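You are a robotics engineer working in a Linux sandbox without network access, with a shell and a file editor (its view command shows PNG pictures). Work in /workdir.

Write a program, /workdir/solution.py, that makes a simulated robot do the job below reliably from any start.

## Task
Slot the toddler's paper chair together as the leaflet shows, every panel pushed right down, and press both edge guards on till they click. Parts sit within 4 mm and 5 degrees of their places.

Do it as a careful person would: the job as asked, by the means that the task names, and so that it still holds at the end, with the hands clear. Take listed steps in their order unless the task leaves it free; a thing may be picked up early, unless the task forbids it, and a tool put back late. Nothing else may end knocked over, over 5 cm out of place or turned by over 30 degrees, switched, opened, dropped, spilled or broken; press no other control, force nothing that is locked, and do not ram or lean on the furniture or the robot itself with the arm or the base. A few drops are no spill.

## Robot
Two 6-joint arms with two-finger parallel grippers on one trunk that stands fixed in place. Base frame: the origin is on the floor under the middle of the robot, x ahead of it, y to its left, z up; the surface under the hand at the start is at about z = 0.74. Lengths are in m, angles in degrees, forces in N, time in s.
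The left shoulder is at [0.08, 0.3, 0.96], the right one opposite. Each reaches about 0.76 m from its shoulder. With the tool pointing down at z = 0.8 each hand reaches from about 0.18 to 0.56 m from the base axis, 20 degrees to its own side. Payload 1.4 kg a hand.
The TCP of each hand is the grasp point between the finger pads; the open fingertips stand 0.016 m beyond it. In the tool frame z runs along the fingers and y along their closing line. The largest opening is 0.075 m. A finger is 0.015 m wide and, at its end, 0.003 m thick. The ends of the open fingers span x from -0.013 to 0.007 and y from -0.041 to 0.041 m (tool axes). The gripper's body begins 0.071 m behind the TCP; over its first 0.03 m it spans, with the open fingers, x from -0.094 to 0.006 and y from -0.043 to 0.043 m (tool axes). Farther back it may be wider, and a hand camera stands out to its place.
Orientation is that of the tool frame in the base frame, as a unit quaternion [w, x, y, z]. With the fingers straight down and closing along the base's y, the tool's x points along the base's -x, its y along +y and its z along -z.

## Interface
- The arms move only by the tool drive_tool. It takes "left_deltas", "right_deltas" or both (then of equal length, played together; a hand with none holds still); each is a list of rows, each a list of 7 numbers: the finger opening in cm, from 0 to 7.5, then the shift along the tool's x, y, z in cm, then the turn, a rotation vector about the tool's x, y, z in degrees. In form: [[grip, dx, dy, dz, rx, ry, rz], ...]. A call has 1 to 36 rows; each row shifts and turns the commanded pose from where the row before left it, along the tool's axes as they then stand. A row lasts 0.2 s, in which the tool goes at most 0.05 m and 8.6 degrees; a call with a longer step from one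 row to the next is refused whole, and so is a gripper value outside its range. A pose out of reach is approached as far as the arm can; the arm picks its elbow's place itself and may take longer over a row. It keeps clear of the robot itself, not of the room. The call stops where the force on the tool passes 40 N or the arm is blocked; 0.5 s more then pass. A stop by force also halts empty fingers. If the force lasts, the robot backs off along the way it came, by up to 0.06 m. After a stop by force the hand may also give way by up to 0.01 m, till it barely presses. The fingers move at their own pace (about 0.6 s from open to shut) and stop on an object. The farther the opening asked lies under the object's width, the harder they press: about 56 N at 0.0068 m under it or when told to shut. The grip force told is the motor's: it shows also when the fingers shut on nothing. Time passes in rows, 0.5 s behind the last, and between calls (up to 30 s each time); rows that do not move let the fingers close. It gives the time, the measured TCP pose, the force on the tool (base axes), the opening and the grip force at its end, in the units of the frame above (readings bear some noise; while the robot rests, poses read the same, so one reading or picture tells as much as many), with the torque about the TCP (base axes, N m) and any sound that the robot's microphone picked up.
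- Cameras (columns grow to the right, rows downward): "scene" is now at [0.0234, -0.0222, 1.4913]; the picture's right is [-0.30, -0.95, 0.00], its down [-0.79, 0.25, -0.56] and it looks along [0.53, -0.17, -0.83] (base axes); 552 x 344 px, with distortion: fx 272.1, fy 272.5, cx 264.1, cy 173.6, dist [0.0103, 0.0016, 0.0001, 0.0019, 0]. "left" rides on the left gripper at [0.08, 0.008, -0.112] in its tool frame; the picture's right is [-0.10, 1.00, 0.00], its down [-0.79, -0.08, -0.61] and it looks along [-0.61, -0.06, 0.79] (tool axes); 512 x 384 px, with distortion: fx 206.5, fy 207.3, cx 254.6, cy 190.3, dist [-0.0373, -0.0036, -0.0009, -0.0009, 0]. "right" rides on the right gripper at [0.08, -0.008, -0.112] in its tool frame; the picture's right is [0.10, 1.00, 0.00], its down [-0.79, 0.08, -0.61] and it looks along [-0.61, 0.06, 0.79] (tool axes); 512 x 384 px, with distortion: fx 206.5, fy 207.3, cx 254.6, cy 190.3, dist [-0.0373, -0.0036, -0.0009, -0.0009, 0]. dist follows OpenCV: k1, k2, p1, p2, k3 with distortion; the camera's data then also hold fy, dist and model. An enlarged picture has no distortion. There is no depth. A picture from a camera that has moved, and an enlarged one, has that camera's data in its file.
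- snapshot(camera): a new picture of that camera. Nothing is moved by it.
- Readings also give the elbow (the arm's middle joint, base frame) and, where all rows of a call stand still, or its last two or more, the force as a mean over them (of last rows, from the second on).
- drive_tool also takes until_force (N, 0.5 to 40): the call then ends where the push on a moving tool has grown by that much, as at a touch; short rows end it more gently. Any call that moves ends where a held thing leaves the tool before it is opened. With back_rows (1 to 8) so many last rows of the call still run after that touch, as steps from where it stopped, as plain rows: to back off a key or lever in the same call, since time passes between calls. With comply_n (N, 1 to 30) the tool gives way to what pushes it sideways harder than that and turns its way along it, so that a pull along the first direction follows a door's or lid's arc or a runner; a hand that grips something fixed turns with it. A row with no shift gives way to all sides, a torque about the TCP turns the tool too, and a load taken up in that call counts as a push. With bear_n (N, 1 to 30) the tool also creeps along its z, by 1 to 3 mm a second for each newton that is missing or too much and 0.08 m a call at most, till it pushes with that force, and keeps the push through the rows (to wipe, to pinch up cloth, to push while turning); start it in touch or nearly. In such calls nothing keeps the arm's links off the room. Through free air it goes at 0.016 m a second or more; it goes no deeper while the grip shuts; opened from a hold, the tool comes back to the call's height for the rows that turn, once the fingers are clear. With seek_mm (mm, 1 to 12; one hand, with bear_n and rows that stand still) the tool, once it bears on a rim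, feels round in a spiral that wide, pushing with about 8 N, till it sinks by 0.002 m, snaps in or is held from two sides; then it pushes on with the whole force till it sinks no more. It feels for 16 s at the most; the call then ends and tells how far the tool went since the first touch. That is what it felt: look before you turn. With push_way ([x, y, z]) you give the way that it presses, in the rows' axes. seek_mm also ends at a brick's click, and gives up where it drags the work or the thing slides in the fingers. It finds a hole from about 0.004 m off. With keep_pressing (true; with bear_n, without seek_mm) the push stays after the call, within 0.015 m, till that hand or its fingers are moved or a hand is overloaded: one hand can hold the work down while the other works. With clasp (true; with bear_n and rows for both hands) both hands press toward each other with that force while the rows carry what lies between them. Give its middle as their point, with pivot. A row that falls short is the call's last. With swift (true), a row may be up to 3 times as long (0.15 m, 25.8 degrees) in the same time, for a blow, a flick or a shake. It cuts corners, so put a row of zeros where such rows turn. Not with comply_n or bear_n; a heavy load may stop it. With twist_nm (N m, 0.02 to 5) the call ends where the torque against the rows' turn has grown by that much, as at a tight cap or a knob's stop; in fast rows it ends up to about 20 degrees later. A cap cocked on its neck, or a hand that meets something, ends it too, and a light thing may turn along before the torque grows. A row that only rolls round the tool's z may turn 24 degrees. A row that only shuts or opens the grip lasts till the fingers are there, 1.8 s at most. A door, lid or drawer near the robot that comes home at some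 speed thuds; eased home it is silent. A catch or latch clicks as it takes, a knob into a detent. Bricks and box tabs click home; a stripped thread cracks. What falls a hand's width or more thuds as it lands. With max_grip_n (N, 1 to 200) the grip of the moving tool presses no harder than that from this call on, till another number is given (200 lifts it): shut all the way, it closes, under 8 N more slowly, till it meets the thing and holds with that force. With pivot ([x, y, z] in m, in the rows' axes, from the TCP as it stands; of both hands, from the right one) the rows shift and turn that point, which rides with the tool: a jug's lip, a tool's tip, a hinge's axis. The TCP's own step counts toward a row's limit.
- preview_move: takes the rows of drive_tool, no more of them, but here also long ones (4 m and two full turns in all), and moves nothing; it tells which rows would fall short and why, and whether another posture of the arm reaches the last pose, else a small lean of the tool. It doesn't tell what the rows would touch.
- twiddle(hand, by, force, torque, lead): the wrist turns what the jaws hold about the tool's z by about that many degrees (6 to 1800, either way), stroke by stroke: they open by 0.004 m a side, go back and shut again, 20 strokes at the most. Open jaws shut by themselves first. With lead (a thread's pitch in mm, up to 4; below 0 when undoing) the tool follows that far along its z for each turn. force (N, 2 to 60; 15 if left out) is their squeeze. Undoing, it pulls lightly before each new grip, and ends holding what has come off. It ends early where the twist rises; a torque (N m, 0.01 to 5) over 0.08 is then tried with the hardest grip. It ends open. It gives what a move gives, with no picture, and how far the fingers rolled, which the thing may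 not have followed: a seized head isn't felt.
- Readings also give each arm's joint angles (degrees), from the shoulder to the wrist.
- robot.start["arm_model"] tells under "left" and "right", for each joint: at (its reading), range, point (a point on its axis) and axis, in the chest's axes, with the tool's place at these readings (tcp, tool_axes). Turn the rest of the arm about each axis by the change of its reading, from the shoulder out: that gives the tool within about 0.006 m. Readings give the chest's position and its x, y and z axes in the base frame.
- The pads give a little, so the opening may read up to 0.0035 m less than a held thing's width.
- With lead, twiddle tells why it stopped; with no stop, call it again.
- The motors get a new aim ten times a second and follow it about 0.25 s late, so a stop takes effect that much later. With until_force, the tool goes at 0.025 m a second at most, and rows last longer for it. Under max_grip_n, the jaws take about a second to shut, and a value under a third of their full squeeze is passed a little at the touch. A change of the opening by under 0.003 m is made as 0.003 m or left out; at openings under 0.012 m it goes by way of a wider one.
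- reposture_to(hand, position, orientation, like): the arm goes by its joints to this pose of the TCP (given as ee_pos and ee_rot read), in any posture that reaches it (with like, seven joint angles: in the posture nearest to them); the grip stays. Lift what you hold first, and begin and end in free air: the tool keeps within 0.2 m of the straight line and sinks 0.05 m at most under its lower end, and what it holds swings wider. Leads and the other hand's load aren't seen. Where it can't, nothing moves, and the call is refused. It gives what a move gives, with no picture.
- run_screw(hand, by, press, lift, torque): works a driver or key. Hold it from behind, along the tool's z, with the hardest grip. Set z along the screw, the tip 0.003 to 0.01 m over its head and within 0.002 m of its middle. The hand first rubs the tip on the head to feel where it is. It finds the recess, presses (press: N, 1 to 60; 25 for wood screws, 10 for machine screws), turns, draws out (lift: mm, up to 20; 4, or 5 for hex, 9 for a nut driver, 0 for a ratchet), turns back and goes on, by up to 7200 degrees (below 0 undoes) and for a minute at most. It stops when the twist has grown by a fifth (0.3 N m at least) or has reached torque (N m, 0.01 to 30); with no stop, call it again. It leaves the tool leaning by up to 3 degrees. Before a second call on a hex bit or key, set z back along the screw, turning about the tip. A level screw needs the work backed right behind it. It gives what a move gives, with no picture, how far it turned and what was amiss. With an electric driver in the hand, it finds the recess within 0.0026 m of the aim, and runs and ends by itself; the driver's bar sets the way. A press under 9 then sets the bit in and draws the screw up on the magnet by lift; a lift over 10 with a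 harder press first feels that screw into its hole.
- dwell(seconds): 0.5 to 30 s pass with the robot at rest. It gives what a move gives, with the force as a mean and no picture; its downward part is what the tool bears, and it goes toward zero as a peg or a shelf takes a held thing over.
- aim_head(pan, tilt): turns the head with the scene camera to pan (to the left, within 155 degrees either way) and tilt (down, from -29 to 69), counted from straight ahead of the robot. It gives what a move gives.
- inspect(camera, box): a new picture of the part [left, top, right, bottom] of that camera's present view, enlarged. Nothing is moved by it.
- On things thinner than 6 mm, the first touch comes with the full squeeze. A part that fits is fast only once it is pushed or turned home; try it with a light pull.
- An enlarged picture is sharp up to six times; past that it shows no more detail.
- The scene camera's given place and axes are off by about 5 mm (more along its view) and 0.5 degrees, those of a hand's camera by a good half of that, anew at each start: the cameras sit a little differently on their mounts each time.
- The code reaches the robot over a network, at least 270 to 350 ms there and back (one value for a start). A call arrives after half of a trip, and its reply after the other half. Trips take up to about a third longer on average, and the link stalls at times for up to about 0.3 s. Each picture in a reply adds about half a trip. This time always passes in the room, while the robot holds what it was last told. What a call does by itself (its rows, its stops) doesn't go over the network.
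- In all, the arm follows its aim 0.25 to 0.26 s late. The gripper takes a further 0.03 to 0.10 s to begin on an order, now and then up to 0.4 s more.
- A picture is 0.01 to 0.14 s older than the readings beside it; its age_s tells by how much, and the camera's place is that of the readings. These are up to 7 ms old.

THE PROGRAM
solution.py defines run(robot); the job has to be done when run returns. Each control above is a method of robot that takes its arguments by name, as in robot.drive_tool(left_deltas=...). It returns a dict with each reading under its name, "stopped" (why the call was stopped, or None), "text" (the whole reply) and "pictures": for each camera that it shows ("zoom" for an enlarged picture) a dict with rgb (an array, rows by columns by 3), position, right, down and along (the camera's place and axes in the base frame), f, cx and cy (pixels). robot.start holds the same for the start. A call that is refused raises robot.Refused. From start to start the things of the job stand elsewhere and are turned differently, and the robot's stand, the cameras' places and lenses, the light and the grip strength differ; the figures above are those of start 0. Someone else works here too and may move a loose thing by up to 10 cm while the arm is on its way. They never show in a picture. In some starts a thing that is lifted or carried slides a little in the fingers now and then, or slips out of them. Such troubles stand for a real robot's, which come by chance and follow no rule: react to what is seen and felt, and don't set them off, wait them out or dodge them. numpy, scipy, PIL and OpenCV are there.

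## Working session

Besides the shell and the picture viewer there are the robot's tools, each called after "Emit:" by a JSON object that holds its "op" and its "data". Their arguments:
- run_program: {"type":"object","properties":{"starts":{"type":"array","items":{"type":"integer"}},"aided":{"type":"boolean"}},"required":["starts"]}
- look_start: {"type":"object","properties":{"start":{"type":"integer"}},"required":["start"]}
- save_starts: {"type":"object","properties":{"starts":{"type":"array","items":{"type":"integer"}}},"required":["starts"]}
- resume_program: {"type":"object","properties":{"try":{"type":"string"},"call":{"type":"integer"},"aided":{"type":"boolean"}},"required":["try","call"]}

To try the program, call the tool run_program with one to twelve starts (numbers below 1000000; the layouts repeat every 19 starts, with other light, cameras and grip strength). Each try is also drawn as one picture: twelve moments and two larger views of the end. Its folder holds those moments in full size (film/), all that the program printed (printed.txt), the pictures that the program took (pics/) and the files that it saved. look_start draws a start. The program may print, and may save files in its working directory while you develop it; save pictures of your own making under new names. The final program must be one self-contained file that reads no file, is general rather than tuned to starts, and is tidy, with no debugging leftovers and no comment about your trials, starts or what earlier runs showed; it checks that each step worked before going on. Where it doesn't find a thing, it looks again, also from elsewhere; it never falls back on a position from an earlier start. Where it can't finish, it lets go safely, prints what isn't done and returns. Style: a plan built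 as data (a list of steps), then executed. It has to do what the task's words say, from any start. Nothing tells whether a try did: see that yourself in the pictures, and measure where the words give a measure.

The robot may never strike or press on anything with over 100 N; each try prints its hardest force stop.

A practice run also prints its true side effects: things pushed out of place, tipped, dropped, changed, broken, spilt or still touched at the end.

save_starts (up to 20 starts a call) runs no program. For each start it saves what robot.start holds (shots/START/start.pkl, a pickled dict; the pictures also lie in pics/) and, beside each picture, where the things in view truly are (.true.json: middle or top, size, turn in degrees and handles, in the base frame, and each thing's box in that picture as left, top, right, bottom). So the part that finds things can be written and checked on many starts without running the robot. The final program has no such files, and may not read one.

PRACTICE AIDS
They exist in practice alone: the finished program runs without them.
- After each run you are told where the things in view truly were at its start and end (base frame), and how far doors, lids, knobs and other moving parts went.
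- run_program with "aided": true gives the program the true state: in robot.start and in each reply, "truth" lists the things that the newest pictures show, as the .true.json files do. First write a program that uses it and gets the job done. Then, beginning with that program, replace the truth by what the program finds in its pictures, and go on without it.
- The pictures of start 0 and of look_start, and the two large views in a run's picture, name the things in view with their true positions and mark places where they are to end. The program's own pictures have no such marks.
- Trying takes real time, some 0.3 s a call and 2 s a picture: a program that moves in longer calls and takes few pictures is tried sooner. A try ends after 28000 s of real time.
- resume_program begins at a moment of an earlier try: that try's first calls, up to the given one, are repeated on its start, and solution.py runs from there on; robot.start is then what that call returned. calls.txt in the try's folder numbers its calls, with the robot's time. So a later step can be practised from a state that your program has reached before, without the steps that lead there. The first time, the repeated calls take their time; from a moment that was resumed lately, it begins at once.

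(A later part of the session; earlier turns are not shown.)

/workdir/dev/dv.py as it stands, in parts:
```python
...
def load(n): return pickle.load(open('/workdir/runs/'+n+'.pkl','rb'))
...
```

```bash
cd /workdir/dev; cat src/30_vision.py
```

```text
# ---------------------------------------------------------------- fitting outlines to pictures

DIRECTIONS = 12
COLOURS = {  # log red / green, log green / blue, and how far each may be off
    "brown": (0.17, 0.28, 0.11, 0.14), "red": (0.58, 0.62, 0.22, 0.3), "yellow": (0.2, 1.0, 0.18, 0.35),
    "green": (-0.5, 0.37, 0.2, 0.2), "grey": (0.0, -0.03, 0.07, 0.1), "table": (-0.12, 0.07, 0.08, 0.1)}


class View:
    """An undistorted picture, its camera's pose and the bodies that may hide something in it."""

    def __init__(self, picture, T, covers=()):
        self.T, self.covers = T, list(covers)
        self.f, self.centre = picture["f"], np.array([picture["cx"], picture["cy"]])
        self.rgb = picture["rgb"]
        if "dist" in picture:
            lens = np.array([[self.f, 0, picture["cx"]], [0, picture["fy"], picture["cy"]], [0, 0, 1]])
            even = lens.copy()
            even[1, 1] = self.f
            self.rgb = cv2.undistort(self.rgb, lens, np.array(picture["dist"]), None, even)
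        self.size = np.array(self.rgb.shape[1::-1])
        self.tones = cv2.GaussianBlur(np.log(self.rgb.astype(np.float32) + 12), (0, 0), 0.8)
        self.maps = {}

    def project(self, points):
        local = (points - self.T[:3, 3]) @ self.T[:3, :3]
        return self.f * local[..., :2] / np.maximum(local[..., 2:], 0.01) + self.centre

    def on_level(self, pixels, z):
        rays = np.c_[(np.reshape(pixels, (-1, 2)) - self.centre) / self.f, np.ones(np.size(pixels) // 2)] @ self.T[:3, :3].T
        return self.T[:3, 3] + rays * (z - self.T[2, 3]) / rays[:, 2:]

    def holds(self, pixels, margin=3):
        return ((pixels > margin) & (pixels < self.size - 1 - margin)).all(-1)

    def colour_map(self, colour):
        if colour not in self.maps:
            warm, pale, warm_off, pale_off = COLOURS[colour]
            r, g, b = cv2.split(self.tones)
            self.maps[colour] = np.exp(-0.5 * (((r - g - warm) / warm_off) ** 2 + ((g - b - pale) / pale_off) ** 2) ** 2)
        return self.maps[colour]

    def colour_at(self, colour, points):
        pixels = np.clip(self.project(points) + 0.5, 0, self.size - 1).astype(int)
        return self.colour_map(colour)[pixels[..., 1], pixels[..., 0]]

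    def edge_maps(self, blur):
        """For each direction, how strongly the picture shows an edge that runs that way."""
        if 0 not in self.maps:
            gx, gy = (cv2.Sobel(self.tones, cv2.CV_32F, *d, scale=1 / 8) for d in ((1, 0), (0, 1)))
            layers = []
            for angle in np.arange(DIRECTIONS) * np.pi / DIRECTIONS:
                c, s = np.cos(angle), np.sin(angle)
                line = cv2.warpAffine(np.outer(np.arange(9) == 4, np.ones(9)).astype(np.float32),
                                      cv2.getRotationMatrix2D((4, 4), -angle / DEG, 1), (9, 9))
                step = cv2.filter2D(cv2.addWeighted(gy, c, gx, -s, 0), -1, line / line.sum())
                step = np.sqrt(cv2.transform(step * step, np.ones((1, 3))))
                layers.append(step * step / (step * step + 0.04 ** 2))
            layers = np.array(layers)
            self.maps[0] = layers - 0.7 * layers.mean(0)
        if blur not in self.maps:
            self.maps[blur] = np.array([np.pad(cv2.GaussianBlur(m, (0, 0), blur)[1:-1, 1:-1], 1) for m in self.maps[0]])
        return self.maps[blur]

    def profiles(self, pixels, halves, reach):
        """Edge strength across each piece of edge, in half pixels from -reach to reach."""
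        normals = unit(halves) @ [[0, 1], [-1, 0]]
        steps = np.arange(-reach - 1.5, reach + 1.6, 0.5)
        grid = (pixels[:, None, None] + normals[:, None, None] * steps[:, None, None]
                + halves[:, None, None] * np.linspace(-1, 1, 7)[:, None])
        grid = grid.reshape(len(pixels), -1, 2).astype(np.float32)
        strips = cv2.remap(self.tones, grid, None, cv2.INTER_LINEAR, borderMode=cv2.BORDER_REPLICATE)
        strips = strips.reshape(len(pixels), len(steps), 7, 3)
        tone = np.concatenate([strips.mean(2), 1.5 * strips[..., 0].std(2)[..., None]], axis=2)
        return normals, np.linalg.norm(tone[:, 4:] - tone[:, :-4], axis=2) / 2


class Freedom:
    """Bodies and cameras that may have moved together, about a pivot pose, by about sigma."""

    def __init__(self, members, pivot, sigma):
        self.members, self.pivot, self.sigma = list(members), pivot.copy(), sigma
        self.gone = np.zeros(6)

    def move(self, step):
        motion = moved(self.pivot, step) @ inverse(self.pivot)
        for member in self.members:
            member.T = motion @ member.T
        self.pivot = motion @ self.pivot
        self.gone += step

    def sign(self, body, view):
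        return (body in self.members) - (view in self.members)


def hidden(points, eye, bodies):
    """Which points have a box of one of the bodies between them and the eye."""
    result = np.zeros(len(points), bool)

    def crosses(start, ray, length, boxes):
        near, far = np.full((len(start), len(boxes)), 4 * MM), length[:, None]
        for k in range(3):
            a, b = ((boxes[:, end, k] - start[:, k, None]) / ray[:, k, None] for end in (0, 1))
            near, far = np.maximum(near, np.minimum(a, b)), np.minimum(far, np.maximum(a, b))
        return (near < far).any(1)

    for body in bodies:
        local = inverse(body.T)
        start = apply(local, points)
        ray = apply(local, eye) - start
        length = np.linalg.norm(ray, axis=1)
        ray = ray / length[:, None] + 1e-9
        near = np.flatnonzero(~result & crosses(start, ray, length, body.shape.hull[None]))
        result[near] = crosses(start[near], ray[near], length[near], body.shape.boxes + [[0.2 * MM], [-0.2 * MM]])
    return result


def seen_edges(view, body, bodies, margin=3):
    """Indices of the body's pieces of edge that the view should show."""
    shape, eye = body.shape, view.T[:3, 3]
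    points = apply(body.T, shape.middle)
    pixels = view.project(points)
    toward = unit(apply(inverse(body.T), eye) - shape.middle)
    facing = (shape.faces * toward[:, None]).sum(2).max(1) > 0.02
    ahead = (points - eye) @ view.T[:3, 2] > 0.03
    long = np.linalg.norm(view.project(apply(body.T, shape.middle + shape.half)) - pixels, axis=1) > 0.7
    index = np.flatnonzero(facing & ahead & long & view.holds(pixels, margin))
    return index[~hidden(points[index], eye, list(bodies) + view.covers)]


def edge_score(view, points, angles, blur):
    """Mean edge strength under candidate sets of points (candidates, points, 3)."""
    pixels = np.clip(view.project(points) + 0.5, 0, view.size - 1).astype(int)
    layer = np.round(angles * DIRECTIONS / np.pi).astype(int) % DIRECTIONS
    return view.edge_maps(blur)[layer, pixels[..., 1], pixels[..., 0]].mean(-1)


def search(freedom, views, bodies, others=(), tries=1500):
    """Moves one freedom to where its edges best meet those of the pictures, within about 3 sigma."""
    random = np.random.default_rng(0)
    groups = []
    for view in views:
        parts = [(freedom.sign(b, view), b, seen_edges(view, b, [*bodies, *others]))
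                 for b in bodies if freedom.sign(b, view)]
        if sum(len(index) for *_, index in parts) < 12:
            continue
        points = np.vstack([apply(b.T, b.shape.middle[index]) for _, b, index in parts])
        tips = np.vstack([apply(b.T, (b.shape.middle + b.shape.half)[index]) for _, b, index in parts])
        way = view.project(tips) - view.project(points)
        angles = np.arctan2(way[:, 1], way[:, 0]) % np.pi
        alike = np.cos(2 * (angles[:, None] - angles[None, ::4])) > 0.8
        rarity = 1 / np.sqrt(1 + alike.sum(1))
        pick = random.choice(len(points), min(220, len(points)), replace=False, p=rarity / rarity.sum())
        groups.append((view, parts[0][0], apply(inverse(freedom.pivot), points[pick]), angles[pick]))
    if not groups:
        return

    def score(steps, blur):
        turns = Rotation.from_rotvec(steps[:, 3:]).as_matrix()
        total = -0.004 * (((steps + freedom.gone) / freedom.sigma) ** 2).sum(1)
        for view, sign, points, angles in groups:
            if sign > 0:
                points = points @ turns.transpose(0, 2, 1) + steps[:, None, :3]
            else:
                points = (points - steps[:, None, :3]) @ turns
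            total += edge_score(view, apply(freedom.pivot, points), angles, blur) * min(1, len(angles) / 120)
        return total

    steps = random.normal(size=(tries, 6)) * freedom.sigma - freedom.gone
    steps[0] = 0
    for blur, keep, scatter in ((4, 60, 0.4), (4, 40, 0.25), (2, 25, 0.15), (2, 15, 0.08), (1, 8, 0.04)):
        best = steps[np.argsort(-score(steps, blur))[:keep]]
        children = best[random.integers(keep, size=tries // 3)]
        mixed = (best[random.integers(keep, size=len(children))] - best[random.integers(keep, size=len(children))])
        steps = np.vstack([best, children + random.normal(size=children.shape) * freedom.sigma * scatter * 0.5
                           + mixed * random.random((len(children), 1)) * 0.6])
    freedom.move(steps[score(steps, 1).argmax()])


def refine(freedoms, views, bodies, others=(), reaches=(5, 4, 3, 2, 2, 2)):
    """Least squares on the nearest edges. Returns the freedoms' covariances."""
    sigma = np.concatenate([f.sigma for f in freedoms])
    everything = [*bodies, *others]
    for k, reach in enumerate(reaches):
        if k in (0, 3):
            seen = [(view, body, seen_edges(view, body, everything)) for view in views for body in bodies
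                    if any(f.sign(body, view) for f in freedoms)]
        normal = np.diag(sigma ** -2.0)
        right = -np.concatenate([f.gone for f in freedoms]) / sigma ** 2
        for view, body, index in seen:
            if not len(index):
                continue
            points, normals, offsets, weights = edge_offsets(view, body, index, reach)
            local = (points - view.T[:3, 3]) @ view.T[:3, :3]
            slope = np.c_[normals, -(normals * local[:, :2]).sum(1) / local[:, 2]] * view.f / local[:, 2:]
            slope = slope @ view.T[:3, :3].T
            rows = np.hstack([f.sign(body, view) * np.hstack([slope @ f.pivot[:3, :3], np.cross(
                points - f.pivot[:3, 3], slope) @ f.pivot[:3, :3]]) for f in freedoms])
            weights = weights / (1 + (offsets / (0.35 * reach)) ** 2) / 1.2 ** 2
            normal += rows.T @ (rows * weights[:, None])
            right += rows.T @ (offsets * weights)
        step = np.linalg.solve(normal, right)
        for k, freedom in enumerate(freedoms):
            freedom.move(step[6 * k:6 * k + 6])
    return np.sqrt(np.diag(np.linalg.inv(normal))).reshape(-1, 6)


def edge_offsets(view, body, index, reach):
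    """For pieces of edge: where they are, their normals in the picture, how far off the picture's edge is, its weight."""
    points = apply(body.T, body.shape.middle[index])
    pixels = view.project(points)
    halves = view.project(apply(body.T, (body.shape.middle + body.shape.half)[index])) - pixels
    normals, strength = view.profiles(pixels, halves, reach)
    before, here, after = strength[:, :-2], strength[:, 1:-1], strength[:, 2:]
    steps = np.arange(-reach, reach + 0.1, 0.5)
    clear = here ** 2 / (here ** 2 + 0.04 ** 2) * ((here > before) & (here >= after) & (here > 0.015))
    rows, best = np.arange(len(index)), (clear * np.sqrt(here) * np.exp(-(steps / reach) ** 2)).argmax(1)
    before, here, after = before[rows, best], here[rows, best], after[rows, best]
    offsets = steps[best] + 0.25 * (after - before) / np.maximum(2 * here - before - after, 1e-6) * (clear[rows, best] > 0)
    return points, normals, offsets, clear[rows, best]


def agreement(views, body, others):
    """The share of the body's visible edges that the pictures show in their place, and their number."""
    hits = []
    for view in views:
        index = seen_edges(view, body, [body, *(b for b in others if b is not body)])
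        if len(index):
            _, _, offsets, weights = edge_offsets(view, body, index, 3)
            hits += list((abs(offsets) < 1.1) & (weights > 0.25))
    return (np.mean(hits) if hits else 0.0), len(hits)


def sweep(view, bodies, xs, ys, yaws, others=(), count=6):
    """The best distinct poses of the first body, with the rest riding on it, among upright ones on a grid."""
    home = [b.T for b in bodies]
    rides = [inverse(home[0]) @ T for T in home]
    places = np.array(list(itertools.product(xs, ys, [home[0][2, 3]])))
    middle = places.mean(0)
    random, scores = np.random.default_rng(0), []
    for yaw in yaws:
        for body, ride in zip(bodies, rides):
            body.T = pose(Z * yaw, middle) @ ride
        seen = [(b, seen_edges(view, b, bodies, margin=-1000)) for b in bodies]
        points = np.vstack([apply(b.T, b.shape.middle[index]) for b, index in seen])
        way = view.project(np.vstack([apply(b.T, (b.shape.middle + b.shape.half)[index]) for b, index in seen]))
        way -= view.project(points)
        pick = random.permutation(len(points))[:160]
        offsets = (places - middle)[:, None]
        colour = np.mean([view.colour_at(b.colour, apply(b.T, b.shape.inside[:max(8, 48 // len(bodies))]) + offsets).mean(1)
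                          for b in bodies], axis=0)
        score, likely = 0.3 * colour, colour > 0.5 * colour.max()
        score[likely] += edge_score(view, points[pick] + offsets[likely], np.arctan2(*way[pick].T[::-1]), 2)
        scores.append(score)
    for body, T in zip(bodies, home):
        body.T = T
    found = []
    for k in np.argsort(-np.ravel(scores))[:4000]:
        T = pose(Z * yaws[k // len(places)], places[k % len(places)])
        inside = apply(T, bodies[0].shape.inside)[None]
        distinct = all((abs(twist(T, other)[[0, 1, 5]]) > [0.06, 0.018, 0.15]).any() for other in found)
        if distinct and clearance(inside, np.zeros(inside.shape[1]), others)[0] > 0:
            found.append(T)
            if len(found) == count:
                break
    return found
```

```bash
cd /workdir/dev; cat src/40_arm.py dv.py mont.py mock.py; cat reach.py
```

```text
# ---------------------------------------------------------------- arms

UPPER_ARM, FOREARM, WRIST = 0.264, 0.2523, 0.074
SHOULDER_OUT, ELBOW_BEND = 0.02, 13.76 * DEG
WRIST_TO_TCP = np.array([0.044, 0.0, 0.166])
JOINTS = [0, 1, 3, 4, 5, 6]
FINGER = [(15, 5, -9, 3), (5, 6, -16, 5), (-5, 6, -26, 8), (-15, 6, -35, 12), (-25, 6, -45, 15),
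          (-35, 6, -55, 19), (-45, 7, -68, 23), (-55, 8, -90, 26), (-66, 8, -96, 26)]  # z, x, x, thickness


def hand_balls(opening):
    """Balls (x, y, z, radius) that fill the gripper; the fingers' come first."""
    balls = []
    for z, front, back, thick in FINGER:
        r = thick / 2
        for x in np.linspace(back + r, front - r, int((front - back) / max(thick, 9)) + 2):
            balls += [(x, s * (opening / MM / 2 + r), min(z, 15 - r), r) for s in (-1, 1)]
    balls += [(x, y, -83, 13) for x in (-83, -64, -44, -24, -5) for y in (-32, -11, 11, 32)]
    balls += [(-44, 0, z, 33) for z in (-115, -140, -166)] + [(-85, 0, -103, 16)]
    balls += [(x, 0, -119, 11) for x in (5, 25, 45, 65)] + [(86, 0, -115, 20)]
    return np.array(balls) * MM


def hand_shape(opening):
    """The gripper as boxes, a little too large, to tell what it hides."""
    boxes = [((-100, 9), (-47, 47), (-97, -68)), ((-80, -10), (-34, 34), (-200, -97))]
    for (z0, *_), (z1, front, back, thick) in zip(FINGER, FINGER[1:]):
        half = opening / MM / 2
        boxes += [((back - 1, front + 1), sorted((s * (half - 1), s * (half + thick + 1))), (z1, z0 + 2)) for s in (-1, 1)]
    return Shape(boxes)


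CAMERA_BOOM = Shape([((-10, 72), (-14, 14), (-127, -111)), ((70, 103), (-22, 22), (-132, -98))])


class Arm:
    """Kinematics of one arm, for many poses at once."""

    def __init__(self, start, side):
        model = start["arm_model"][side]
        self.side, self.sign = side, 1 if side == "left" else -1
        points = np.array(model["point"]) @ np.array(start["chest axes"]) + start["chest position"]
        self.base = np.r_[points[0, :2], points[1, 2]]
        self.limits = np.array(model["range"])[JOINTS] * DEG

    def forward(self, q):
        """Tool poses, and the places of shoulder, elbow, wrist and hand joints."""
        q = np.atleast_2d(q)
        swing, tip = -self.sign * q[:, :1], q[:, 1:4].sum(1, keepdims=True)
        out = np.cos(swing) * X + np.sin(swing) * Y
        across = np.cross(Z, out)

        def way(angle):
            return np.sin(angle) * out + np.cos(angle) * Z

        shoulder = self.base + SHOULDER_OUT * out
        elbow = shoulder + UPPER_ARM * way(q[:, 1:2])
        wrist = elbow + FOREARM * way(q[:, 1:2] + q[:, 2:3] - ELBOW_BEND)
        hand = wrist + WRIST * way(tip)
        lean, roll = self.sign * (q[:, 4:5] - np.pi / 2), -self.sign * q[:, 5:]
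        z = np.cos(lean) * way(tip) + np.sin(lean) * across
        plain = np.cross(across, way(tip))
        x = np.cos(roll) * plain + np.sin(roll) * np.cross(z, plain)
        T = np.tile(np.eye(4), (len(q), 1, 1))
        T[:, :3, :3] = np.stack([x, np.cross(z, x), z], axis=2)
        T[:, :3, 3] = hand + T[:, :3, :3] @ WRIST_TO_TCP
        return T, np.stack([shoulder, elbow, wrist, hand], axis=1)

    def solve(self, T):
        """Joint angles for tool poses, and the room left to the nearest limit (degrees, or mm of reach)."""
        T = np.reshape(T, (-1, 4, 4))
        x, z = T[:, :3, 0], T[:, :3, 2]
        hand = T[:, :3, 3] - T[:, :3, :3] @ WRIST_TO_TCP - self.base
        out = unit(hand * [1, 1, 0])
        across = np.cross(Z, out)
        tip = np.arctan2((z * out).sum(1), z[:, 2]) % (2 * np.pi)
        link = np.sin(tip)[:, None] * out + np.cos(tip)[:, None] * Z
        plain = np.cross(across, link)
        wrist = hand - WRIST * link - SHOULDER_OUT * out
        reach = np.linalg.norm(wrist, axis=1)
        bend = np.arccos(np.clip((reach ** 2 - UPPER_ARM ** 2 - FOREARM ** 2) / (2 * UPPER_ARM * FOREARM), -1, 1))
        lift = (np.arctan2((wrist * out).sum(1), wrist[:, 2])
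                - np.arctan2(FOREARM * np.sin(bend), UPPER_ARM + FOREARM * np.cos(bend)))
        q = np.c_[-self.sign * np.arctan2(out[:, 1], out[:, 0]), lift, bend + ELBOW_BEND, tip - lift - bend - ELBOW_BEND,
                  np.pi / 2 + self.sign * np.arcsin(np.clip((z * across).sum(1), -1, 1)),
                  -self.sign * np.arctan2((x * np.cross(z, plain)).sum(1), (x * plain).sum(1))]
        room = np.minimum(q - self.limits[:, 0], self.limits[:, 1] - q) / DEG - [0, 0, 0, 0, 8, 0]
        return q, np.minimum(room.min(1), (UPPER_ARM + FOREARM - reach) / MM / 2)

    def link_balls(self, joints):
        """Balls along the links, from the places of the joints."""
        rows = [(0, 0.0, 60), (0, 0.35, 50), (0, 0.7, 55), (1, 0.0, 65), (1, 0.25, 50), (1, 0.5, 40), (1, 0.75, 38),
                (2, 0.0, 42), (2, 0.6, 48)]
        return (np.stack([joints[:, k] * (1 - s) + joints[:, k + 1] * s for k, s, _ in rows], axis=1),
                np.array([r for *_, r in rows]) * MM)

    def link_bodies(self, q):
        """The links as boxes, to tell what they hide."""
        joints = self.forward(q)[1][0]
        across = unit(np.cross(Z, joints[0] - self.base))
        bodies = []
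        for a, b, half in zip(joints, joints[1:], (62, 48, 52)):
            box = Shape([((-half, np.linalg.norm(b - a) / MM + 0.7 * half), (-half, half), (-half, half))])
            bodies.append(Body("link", box, pose(np.c_[unit(b - a), across, np.cross(unit(b - a), across)], a)))
        return bodies


def clearance(centres, radii, bodies, far=0.04):
    """For each set of balls (sets, balls, 3): its least distance from the bodies, up to far."""
    least = np.full(len(centres), far)
    for body in bodies:
        local = apply(inverse(body.T), centres)
        hull = body.shape.hull
        sets, balls = np.nonzero((np.maximum(hull[0] - local, local - hull[1]).max(2) < radii + far))
        if len(sets):
            near = local[sets, balls][:, None]
            outside = np.maximum(np.maximum(body.shape.boxes[:, 0] - near, near - body.shape.boxes[:, 1]), 0)
            np.minimum.at(least, sets, np.sqrt((outside ** 2).sum(2).min(1)) - radii[balls])
    return least


def carried(T, balls):
    """Where balls that ride on the tool are at each of its poses."""
    return balls[:, :3] @ T[:, :3, :3].transpose(0, 2, 1) + T[:, None, :3, 3]


DOWNWARD = np.array([[-1.0, 0, 0], [0, 1, 0], [0, 0, -1]])


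def top_grip(at, tilt, spin=0.0):
    """A tool pose in a part's axes: fingers down and closing along y, tipped toward x, spun about the vertical."""
    return pose(Z * spin, at) @ pose(-Y * tilt) @ pose(DOWNWARD)


import glob,pickle,sys,time,json,os
import numpy as np,cv2
np.set_printoptions(precision=3,suppress=True,linewidth=170)
for f in sorted(glob.glob('/workdir/dev/src/[1-9]*.py')): exec(compile(open(f).read(),f,'exec'))
from mont import mont
def load(n): return pickle.load(open('/workdir/runs/'+n+'.pkl','rb'))
def camT(p): return pose(Rotation.from_matrix(np.array([p['right'],p['down'],p['along']]).T).as_matrix(),p['position'])
def draw(view,bodies,others=(),s=2,gain=1.3,reach=3):
    im=cv2.resize(np.clip(view.rgb[...,::-1]*gain,0,255).astype('u1'),None,fx=s,fy=s,interpolation=cv2.INTER_CUBIC)
    for b in bodies:
        i=seen_edges(view,b,[*bodies,*others])
        if not len(i): continue
        _,_,off,w=edge_offsets(view,b,i,reach)
        A=view.project(apply(b.T,(b.shape.middle-.6*b.shape.half)[i])); B=view.project(apply(b.T,(b.shape.middle+.6*b.shape.half)[i]))
        for a,c,o,k in zip(A,B,off,w):
            cv2.line(im,tuple((((a+.5)*s-.5)*16).astype(int).tolist()),tuple((((c+.5)*s-.5)*16).astype(int).tolist()),(0,255,0) if abs(o)<1.1 and k>.25 else (0,0,255),1,cv2.LINE_AA,4)
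    return im
def tpose(t,dyaw=0,z=None):
    c=list(t['centre']); c[2]=c[2] if z is None else z
    return pose([0,0,(t['yaw']+dyaw)*DEG],c)
import sys,cv2,numpy as np
def mont(files,cols,scale=1.0,out='/workdir/pics/m.png'):
    ims=[cv2.imread(f) if isinstance(f,str) else f for f in files]
    ims=[cv2.resize(i,None,fx=scale,fy=scale,interpolation=cv2.INTER_CUBIC if scale>1 else cv2.INTER_AREA) for i in ims]
    h=max(i.shape[0] for i in ims); w=max(i.shape[1] for i in ims); rows=-(-len(ims)//cols)
    W=np.zeros((rows*h,cols*w,3),np.uint8)
    for k,i in enumerate(ims): W[k//cols*h:k//cols*h+i.shape[0],k%cols*w:k%cols*w+i.shape[1]]=i
    cv2.imwrite(out,W)
if __name__=='__main__': mont(sys.argv[3:],int(sys.argv[1]),float(sys.argv[2]))
import sys,os,pickle,json,runpy,numpy as np
sys.path.insert(0,'/workdir/dev')
from lib0 import *
class Mock:
    class Refused(Exception): pass
    def __init__(s,n):
        s.start=pickle.load(open(f'/workdir/shots/{n}/start.pkl','rb'))
        s.start['truth']=json.load(open(f'/workdir/shots/{n}/pics/000_scene.true.json'))['things']
        s.start['pictures']['zoom']=s.start['pictures']['scene']
        s.r=dict(s.start); s.T={h:pose(s.r,h) for h in('left','right')}
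    def drive_tool(s,left_deltas=(),right_deltas=(),**k):
        s.r=dict(s.r,text='')
        for h,rows in(('left',left_deltas),('right',right_deltas)):
            for r in rows:
                assert np.linalg.norm(r[1:4])<=5 and np.linalg.norm(r[4:])<=8.6
                s.T[h]=s.T[h]@T_(rv(np.radians(r[4:])),np.array(r[1:4])/100)
            q=Rot.from_matrix(s.T[h][:3,:3]).as_quat(); s.r[h+'_ee_pos']=s.T[h][:3,3].copy(); s.r[h+'_ee_rot']=[q[3],*q[:3]]
        return s.r
    def __getattr__(s,n): return lambda **k:s.r
os.makedirs('/tmp/mock',exist_ok=True); os.chdir('/tmp/mock')
runpy.run_path('/workdir/solution.py')['run'](Mock(int(sys.argv[1])))
print('mock ok')
from dv import *
st=pickle.load(open('/workdir/shots/8/start.pkl','rb')); L=Arm(st,'left'); R=Arm(st,'right')
TABLE=Body('table',Shape([((0,2000),(-2000,2000),(700,740))]),np.eye(4))
def layout(s):
    T=json.load(open(f'/workdir/shots/{s}/pics/000_scene.true.json'))['things']; g=lambda n:[t for t in T if n in t['name']]
    fr=Body('frame',FRAME,tpose(g('frame')[0],90,.74))
    def B(n,sh,key):
        o=[]
        for t in sorted(g(n),key=key):
            t=dict(t); t['yaw']=(t['yaw']+90)%180-90; o.append(Body(n,sh,tpose(t)))
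        return o
    y=lambda t:t['centre'][1]
    return fr,B('bar',BAR,y),B('rib',RIB,y),B('channel',CHANNEL,lambda t:-y(t)),B('slat',SLAT,y)
def place(x,y,z,yaw): return pose(Z*yaw*DEG,np.array([x,y,z])*MM)
def options(arm,part,target,others,chair,width,openw,depth,rise,offs):
    top=part.shape.hull[1,2]
    C=[(s,t,sp,fl) for s in offs for t in range(-30,66,5) for sp in(0,) for fl in(0,180)]
    G=np.array([top_grip([s*MM,0,top-depth*MM],t*DEG,sp*DEG) for s,t,sp,fl in C]); Fl=np.array([pose(Z*c[3]*DEG) for c in C])
    room=np.full(len(C),99.); clr=np.full(len(C),.04)
    for P,ob,op in((part.T@G,others,openw),(shift(Z*.04)@part.T@G,others,openw),(target@Fl@G,chair,width+.012),(shift(Z*rise)@target@Fl@G,chair,width)):
        q,m=arm.solve(P); room=np.minimum(room,m); hb=hand_balls(op); hb=hb[hb[:,2]<-0.03]
        clr=np.minimum(clr,clearance(carried(P,hb),hb[:,3],ob+[TABLE])); c,r=arm.link_balls(arm.forward(q)[1]); clr=np.minimum(clr,clearance(c,r,ob))
    hb=hand_balls(width); hb=hb[hb[:,2]<-0.07]; clr=np.minimum(clr,clearance(carried(G,hb),hb[:,3],[Body('',part.shape,np.eye(4))])+.003)
    sc=np.minimum(np.minimum(room,8),clr/MM)-np.array([abs(c[0])/100+abs(c[1])/200 for c in C]); k=sc.argmax()
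    return C[k],room[k],clr[k]/MM
def analyse(s,move=np.eye(4),verbose=True):
    fr,bars,ribs,ch,sl=layout(s); fr.T=fr.T@move; loose=bars+ribs+ch+sl; chair=[fr]; out=[]
    plan=[(L,b,place(x,0,109,-90),.006,.024,8,.1) for b,x in zip(bars,BAR_X[::-1])]+[(L,b,place(-33.5,y,119,0),.006,.024,8,.08) for b,y in zip(ribs,RIB_Y)]
    plan+=[(R,b,place(x,0,133.5+15,90),.048,.064,0,.045) for b,x in zip(ch,CHANNEL_X[::-1])]+[(L,sl[i],place(x,0,f+10,-90),.006,.024,8,r) for i,x,f,r in zip((1,0,2),SLAT_X,SLAT_FOOT,(.055,.055,.075))]
    for arm,b,t,w,o,d,r in plan:
        loose.remove(b); offs=(-75,-25,25,75) if b.shape is RIB else range(-135,31,15)
        c,room,clr=options(arm,b,fr.T@t,loose+chair,chair+loose,w,o,d,r,offs); b.T=fr.T@t; chair.append(b)
        out.append(f"{c[0]}/{c[1]}{'f' if c[3] else ''}"+('' if min(room,clr)>4 else f'[!{room:.0f},{clr:.0f}]'))
    return out
if __name__=='__main__':
    q=np.random.uniform(-.4,.4,(3,6))+np.radians([0,27,93,60,90,0]); print(abs(L.solve(L.forward(q)[0])[0]-q).max(),abs(R.solve(R.forward(q)[0])[0]-q).max(), L.forward(np.radians(st['left_joint angles'])[JOINTS])[0][0,:3,3],st['left_ee_pos'])
    for s in range(19): print(s,' '.join(analyse(s)))
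```

View /workdir/start0/pics/000_scene.png

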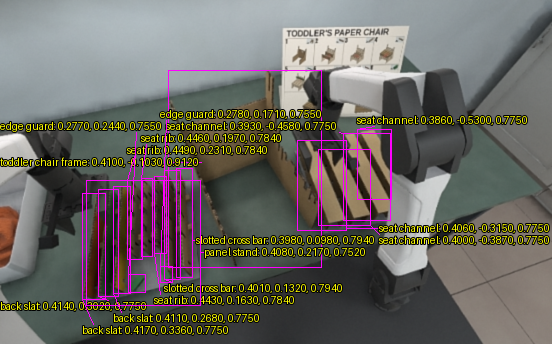

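```bash
cd /workdir; ls runs/007_start8 runs/008_start1 runs/008_start1/pics pics; cat dev/lib0.py; cat dev/e4.py; python3 -c "
import json
for t in json.load(open('shots/8/pics/000_scene.true.json'))['things']: print({k:v for k,v in t.items() if k!='box'})
import pickle
s=pickle.load(open('shots/8/start.pkl','rb')); print(s['arm_model']['left'])"
```

```text
pics:
m.png
m0.png
m1.png
m2.png

runs/007_start8:
bar_held.pkl
bar_held.png
bar_pre.pkl
bar_pre.png
bar_r.pkl
bar_r.png
bar_rz.pkl
bar_rz.png
bar_rz1.pkl
bar_rz1.png
bar_rz2.pkl
bar_rz2.png
calls.txt
film
film.png
lat_held.pkl
lat_held.png
lat_pre.pkl
lat_pre.png
lat_r.pkl
lat_r.png
lat_rz.pkl
lat_rz.png
lat_rz1.pkl
lat_rz1.png
lat_rz2.pkl
lat_rz2.png
pics
printed.txt
rib_held.pkl
rib_held.png
rib_pre.pkl
rib_pre.png
rib_r.pkl
rib_r.png
rib_rz.pkl
rib_rz.png
rib_rz1.pkl
rib_rz1.png
rib_rz2.pkl
rib_rz2.png
s1.pkl
s1.png
s1z.pkl
s1z.png
s2z.pkl
s2z.png
s3z.pkl
s3z.png
s4z.pkl
s4z.png
solution.py

runs/008_start1:
board.pkl
board.png
calls.txt
film
film.png
frame.pkl
frame.png
pics
printed.txt
solution.py
stand.pkl
stand.png
wide.pkl
wide.png

runs/008_start1/pics:
000_left.json
000_left.png
000_right.json
000_right.png
000_scene.json
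000_scene.png
004_scene.json
004_scene.png
005_zoom.json
005_zoom.png
006_zoom.json
006_zoom.png
007_zoom.json
007_zoom.png
import numpy as np, pickle, cv2, time
from scipy.spatial.transform import Rotation as Rot
np.set_printoptions(precision=4,suppress=True,linewidth=160)
def T_(R=None,p=None):
    T=np.eye(4)
    if R is not None: T[:3,:3]=R
    if p is not None: T[:3,3]=p
    return T
def rv(v): return cv2.Rodrigues(np.asarray(v,float))[0]
def logR(R): return Rot.from_matrix(R).as_rotvec()
def inv(T): return T_(T[:3,:3].T,-T[:3,:3].T@T[:3,3])
def unit(v): v=np.asarray(v,float); return v/np.linalg.norm(v)
def pose(r,h):
    q=r[h+'_ee_rot']; return T_(Rot.from_quat([q[1],q[2],q[3],q[0]]).as_matrix(),r[h+'_ee_pos'])
class Kin:
    def __init__(s,start,h):
        s.sg=1 if h=='left' else -1; m=start['arm_model'][h]; k=[0,1,3,4,5,6]
        s.q0=np.radians(np.array(m['at'])[k]); s.lim=np.radians(np.array(m['range'])[k])
        C=np.array(start['chest axes']).T; c=np.array(start['chest position'])
        s.pt=np.array(m['point'])[k]@C.T+c; s.ax=np.array(m['axis'])[k]@C.T
        s.ax/=np.linalg.norm(s.ax,axis=1)[:,None]
        s.T0=T_(Rot.from_matrix(C@np.array(m['tool_axes']).T).as_matrix(),C@np.array(m['tcp'])+c)
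    def fk(s,q,full=False):
        R=np.eye(3);p=np.zeros(3);A=[];P=[]
        for i in range(6):
            A.append(R@s.ax[i]);P.append(R@s.pt[i]+p)
            R=R@rv(s.ax[i]*(q[i]-s.q0[i])); p=P[-1]-R@s.pt[i]
        T=T_(R,p)@s.T0
        return (T,np.array(A),np.array(P)) if full else T
    def ik(s,T):
        """analytic; returns joint angles and margin (deg) to limits"""
        sg=s.sg
        W=T[:3,3]-T[:3,:3]@[0.044,0,0.166]
        az=np.arctan2(W[1]-s.pt[0][1],W[0]-s.pt[0][0]); e=np.array([np.cos(az),np.sin(az),0]); n=np.array([-e[1],e[0],0])
        z=T[:3,2]; ph=np.arctan2(z@e,z[2])%(2*np.pi); l=np.sin(ph)*e+np.cos(ph)*np.array([0,0,1])
        yaw=np.arcsin(np.clip(z@n,-1,1)); a6=np.cross(l,n)
        y0=np.cross(z,-a6); roll=np.arctan2(T[:3,0]@y0,T[:3,0]@-a6)
        P=W-0.074*l-s.pt[0]; r=P@e-0.02; h=P[2]+s.pt[0][2]-s.pt[1][2]; d=np.hypot(r,h)
        L1,L2=0.264,0.2523
        c=(d*d-L1*L1-L2*L2)/(2*L1*L2); el=np.arccos(np.clip(c,-1,1))
        q2=np.arctan2(r,h)-np.arctan2(L2*np.sin(el),L1+L2*np.cos(el)); q4=el+np.radians(-13.76+2*13.76*0)
        q4=el+np.radians(13.76)
        q=np.array([-sg*az,q2,q4,ph-q2-q4,np.pi/2+sg*yaw,-sg*roll])
        m=np.degrees(np.minimum(q-s.lim[:,0],s.lim[:,1]-q).min())
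        return q,min(m,(L1+L2-d)*1000)
CAM={'left':np.array([[-0.10,1.00,0.00],[-0.79,-0.08,-0.61],[-0.61,-0.06,0.79]]).T,'right':np.array([[0.10,1.0,0],[-0.79,0.08,-0.61],[-0.61,0.06,0.79]]).T}
def tool(p,z,y):
    z=unit(z); y=unit(np.asarray(y,float)-z*np.dot(y,z)); return T_(np.array([np.cross(y,z),y,z]).T,p)
def look_tool(cam,target,xhint):
    """tool pose with camera at cam looking at target; xhint = picture's up direction"""
    a=unit(np.array(target)-cam); up=unit(np.array(xhint,float)-a*np.dot(xhint,a))
    c,s_=0.79,0.61
    z=c*a+s_*up; x=-s_*a+c*up
    T=tool([0,0,0],z,np.cross(z,x)); T[:3,3]=np.array(cam)-T[:3,:3]@[0.08,0,-0.112]; return T
class Bot:
    def __init__(s,robot):
        s.robot=robot; s.r=robot.start; s.n=0; s.K={h:Kin(s.r,h) for h in('left','right')}
        s.cmd={h:pose(s.r,h) for h in('left','right')}; s.grip={h:min(7.5,s.r[h+'_opening']*100) for h in s.cmd}
    def pose(s,h): return pose(s.r,h)
    def q(s,h): return np.radians(np.array(s.r[h+'_joint angles'])[[0,1,3,4,5,6]])
    def play(s,h,Ts,quiet=False,**kw):
        A=s.cmd[h]; rows=[]
        for B in Ts:
            D=inv(A)@B; rows.append([float(x) for x in(s.grip[h],*(D[:3,3]*100),*np.degrees(logR(D[:3,:3])))]); A=B
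        for i in range(0,len(rows),36):
            s.r=s.robot.drive_tool(**{h+'_deltas':rows[i:i+36]},**kw)
            if s.r['stopped']: break
        T=Ts[-1]; M=s.pose(h); s.cmd[h]=M if s.r['stopped'] else T.copy()
        extra=[l for l in s.r['text'].split('\n') if not l.startswith(('left_','right_','chest','head','clock'))]
        if not quiet: print(h,'err mm',((M[:3,3]-T[:3,3])*1e3).round(1),'deg',np.degrees(logR(M[:3,:3]@T[:3,:3].T)).round(1),'F',s.r[h+'_contact_force'],extra)
        return s.r
    def move(s,h,T,grip=None,v=0.04,w=7.0,**kw):
        if grip is not None: s.grip[h]=grip
        A=s.cmd[h]; d=T[:3,3]-A[:3,3]; r=logR(A[:3,:3].T@T[:3,:3])
        n=int(max(1,np.ceil(np.linalg.norm(d)/v),np.ceil(np.degrees(np.linalg.norm(r))/w)))
        Ts=[T_(A[:3,:3]@rv(r*i/n),A[:3,3]+d*i/n) for i in range(1,n+1)]
        assert min(s.K[h].ik(B)[1] for B in Ts)>0,('unreachable',[np.degrees(s.K[h].ik(B)[0]) for B in Ts])
        return s.play(h,Ts,**kw)
    def jmove(s,h,T,grip=None,**kw):
        if grip is not None: s.grip[h]=grip
        K=s.K[h]; q0=K.ik(s.cmd[h])[0]; q1,m=K.ik(T); assert m>0,('unreachable',np.degrees(q1),m)
        for n in range(1,200):
            Ts=[K.fk(q0+(q1-q0)*i/n) for i in range(1,n)]+[T]
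            D=[inv(a)@b for a,b in zip([s.cmd[h]]+Ts,Ts)]
            if max(np.linalg.norm(d[:3,3]) for d in D)<0.04 and max(np.linalg.norm(logR(d[:3,:3])) for d in D)<0.13 and np.abs(q1-q0).max()/n<0.15: break
        return s.play(h,Ts,**kw)
    def pic(s,cam,box=None,name=None):
        r=s.robot.snapshot(camera=cam) if box is None else s.robot.inspect(camera=cam,box=[int(b) for b in box])
        p=r['pictures'][cam if box is None else 'zoom']
        p=dict(p,truth=r.get('truth'),state={k:v for k,v in s.r.items() if k not in('pictures','text')},cam=cam)
        s.n+=1; name=name or 'p%03d'%s.n
        pickle.dump(p,open(name+'.pkl','wb')); cv2.imwrite(name+'.png',p['rgb'][...,::-1])
        return p
def box_of(p,pts,pad=8):
    X=np.array(pts)-p['position']; z=X@p['along']; u=p['f']*(X@p['right'])/z+p['cx']; v=p['f']*(X@p['down'])/z+p['cy']
    return [max(0,u.min()-pad),max(0,v.min()-pad),min(551,u.max()+pad),min(343,v.max()+pad)]
def run(robot):
    b=Bot(robot); t0=time.time()
    print('start',time.strftime('%H:%M:%S'),b.pose('left')[:3,3],b.pose('right')[:3,3])
    up=[[7.5,0,0,-4,0,0,0]]*3
    rows={}
    for h,sg in(('left',1),('right',-1)):
        T=b.cmd[h]@T_(None,[0,0,-0.12]); K=b.K[h]; q0=K.ik(T)[0]; q1=np.radians([-65,10,85,70,90,0]); A=T; R=list(up)
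        for i in range(1,17):
            B=K.fk(q0+(q1-q0)*i/16); D=inv(A)@B; A=B; R.append([7.5]+[float(x) for x in(*(D[:3,3]*100),*np.degrees(logR(D[:3,:3])))])
        rows[h+'_deltas']=R; b.cmd[h]=A
    b.r=robot.drive_tool(**rows)
    robot.aim_head(pan=0,tilt=55)
    p=b.pic('scene',name='wide')
    f=[t for t in p['truth'] if 'frame' in t['name']][0]['centre']
    for n,dy,z1 in(('frame',0,1.09),('stand',0.32,0.84),('board',-0.32,0.8)):
        b.pic('scene',box_of(p,[[f[0]+a,f[1]+dy+c,z] for a in(-0.18,0.17) for c in(-0.17,0.17) for z in(0.74,z1)]),name=n)
    print('end',time.strftime('%H:%M:%S'),time.time()-t0)
{'name': 'toddler chair frame', 'centre': [0.421, 0.05, 0.912], 'size': [0.246, 0.297, 0.344], 'yaw': -86.0, 'tilt': 0, 'foot_top_z': [0.74, 1.084]}
{'name': 'slotted cross bar', 'centre': [0.384, 0.282, 0.794], 'size': [0.292, 0.006, 0.09], 'yaw': 2.0, 'tilt': 0, 'foot_top_z': [0.749, 0.839]}
{'name': 'slotted cross bar', 'centre': [0.385, 0.248, 0.794], 'size': [0.292, 0.006, 0.09], 'yaw': 2.0, 'tilt': 0, 'foot_top_z': [0.749, 0.839]}
{'name': 'seat rib', 'centre': [0.419, 0.386, 0.784], 'size': [0.216, 0.006, 0.07], 'yaw': 2.0, 'tilt': 0, 'foot_top_z': [0.749, 0.819]}
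{'name': 'seat rib', 'centre': [0.421, 0.352, 0.784], 'size': [0.216, 0.006, 0.07], 'yaw': 2.0, 'tilt': 0, 'foot_top_z': [0.749, 0.819]}
{'name': 'seat rib', 'centre': [0.422, 0.318, 0.784], 'size': [0.216, 0.006, 0.07], 'yaw': 2.0, 'tilt': 0, 'foot_top_z': [0.749, 0.819]}
{'name': 'back slat', 'centre': [0.376, 0.452, 0.775], 'size': [0.292, 0.006, 0.052], 'yaw': 2.0, 'tilt': 0, 'foot_top_z': [0.749, 0.801]}
{'name': 'back slat', 'centre': [0.378, 0.418, 0.775], 'size': [0.292, 0.006, 0.052], 'yaw': 2.0, 'tilt': 0, 'foot_top_z': [0.749, 0.801]}
{'name': 'back slat', 'centre': [0.375, 0.486, 0.775], 'size': [0.292, 0.006, 0.052], 'yaw': 2.0, 'tilt': 0, 'foot_top_z': [0.749, 0.801]}
{'name': 'seat channel', 'centre': [0.391, -0.141, 0.775], 'size': [0.292, 0.048, 0.053], 'yaw': 3.0, 'tilt': 0, 'foot_top_z': [0.749, 0.802]}
{'name': 'seat channel', 'centre': [0.395, -0.213, 0.775], 'size': [0.292, 0.048, 0.053], 'yaw': 3.0, 'tilt': 0, 'foot_top_z': [0.749, 0.802]}
{'name': 'seat channel', 'centre': [0.399, -0.285, 0.775], 'size': [0.292, 0.048, 0.053], 'yaw': 3.0, 'tilt': 0, 'foot_top_z': [0.749, 0.802]}
{'name': 'seat channel', 'centre': [0.403, -0.357, 0.775], 'size': [0.292, 0.048, 0.053], 'yaw': 3.0, 'tilt': 0, 'foot_top_z': [0.749, 0.802]}
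{'name': 'edge guard', 'centre': [0.26, 0.375, 0.757], 'size': [0.013, 0.036, 0.017], 'yaw': -88.0, 'tilt': 0, 'foot_top_z': [0.749, 0.766]}
{'name': 'edge guard', 'centre': [0.262, 0.327, 0.757], 'size': [0.013, 0.036, 0.017], 'yaw': -88.0, 'tilt': 0, 'foot_top_z': [0.749, 0.766]}
{'name': 'seat board', 'centre': [0.397, -0.249, 0.744], 'size': [0.28, 0.31, 0.009], 'yaw': -87.0, 'tilt': 0, 'foot_top_z': [0.74, 0.749]}
{'at': [-0.05, 27.09, 0.0, 93.1, 60.11, 90.24, -0.14], 'range': [[-148.0, 173.0], [-88.0, 118.0], [0.0, 0.0], [2.0, 175.0], [-88.0, 88.0], [2.0, 178.0], [-118.0, 118.0]], 'point': [[0.06, 0.3, -0.0409], [0.08, 0.3, 0.0], [0.08, 0.3, 0.0], [0.2002, 0.3001, 0.235], [0.4422, 0.3003, 0.1637], [0.4813, 0.3004, 0.0895], [0.4416, 0.3005, 0.0544]], 'axis': [[0.0, 0.0, -1.0], [-0.0009, 1.0, 0.0], [0.0, 0.0, 0.0], [-0.0009, 1.0, 0.0], [-0.0009, 1.0, 0.0], [1.0, 0.0009, -0.0053], [0.0053, -0.0041, 1.0]], 'slides': [False, False, False, False, False, False, False], 'tcp': [0.3969, 0.3011, -0.0764], 'tool_axes': [[-1.0, 0.0016, 0.0053], [0.0016, 1.0, 0.0041], [-0.0053, 0.0041, -1.0]]}
```

```bash
cd /workdir; python3 dev/mont.py 2 1.4 runs/008_start1/wide.png runs/008_start1/frame.png runs/008_start1/stand.png runs/008_start1/board.png; cp pics/m.png pics/m0.png; python3 dev/mont.py 3 1.0 runs/007_start8/{bar_pre,bar_held,bar_r,rib_held,bar_rz,s2z}.png
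```

```text
(no output)
```

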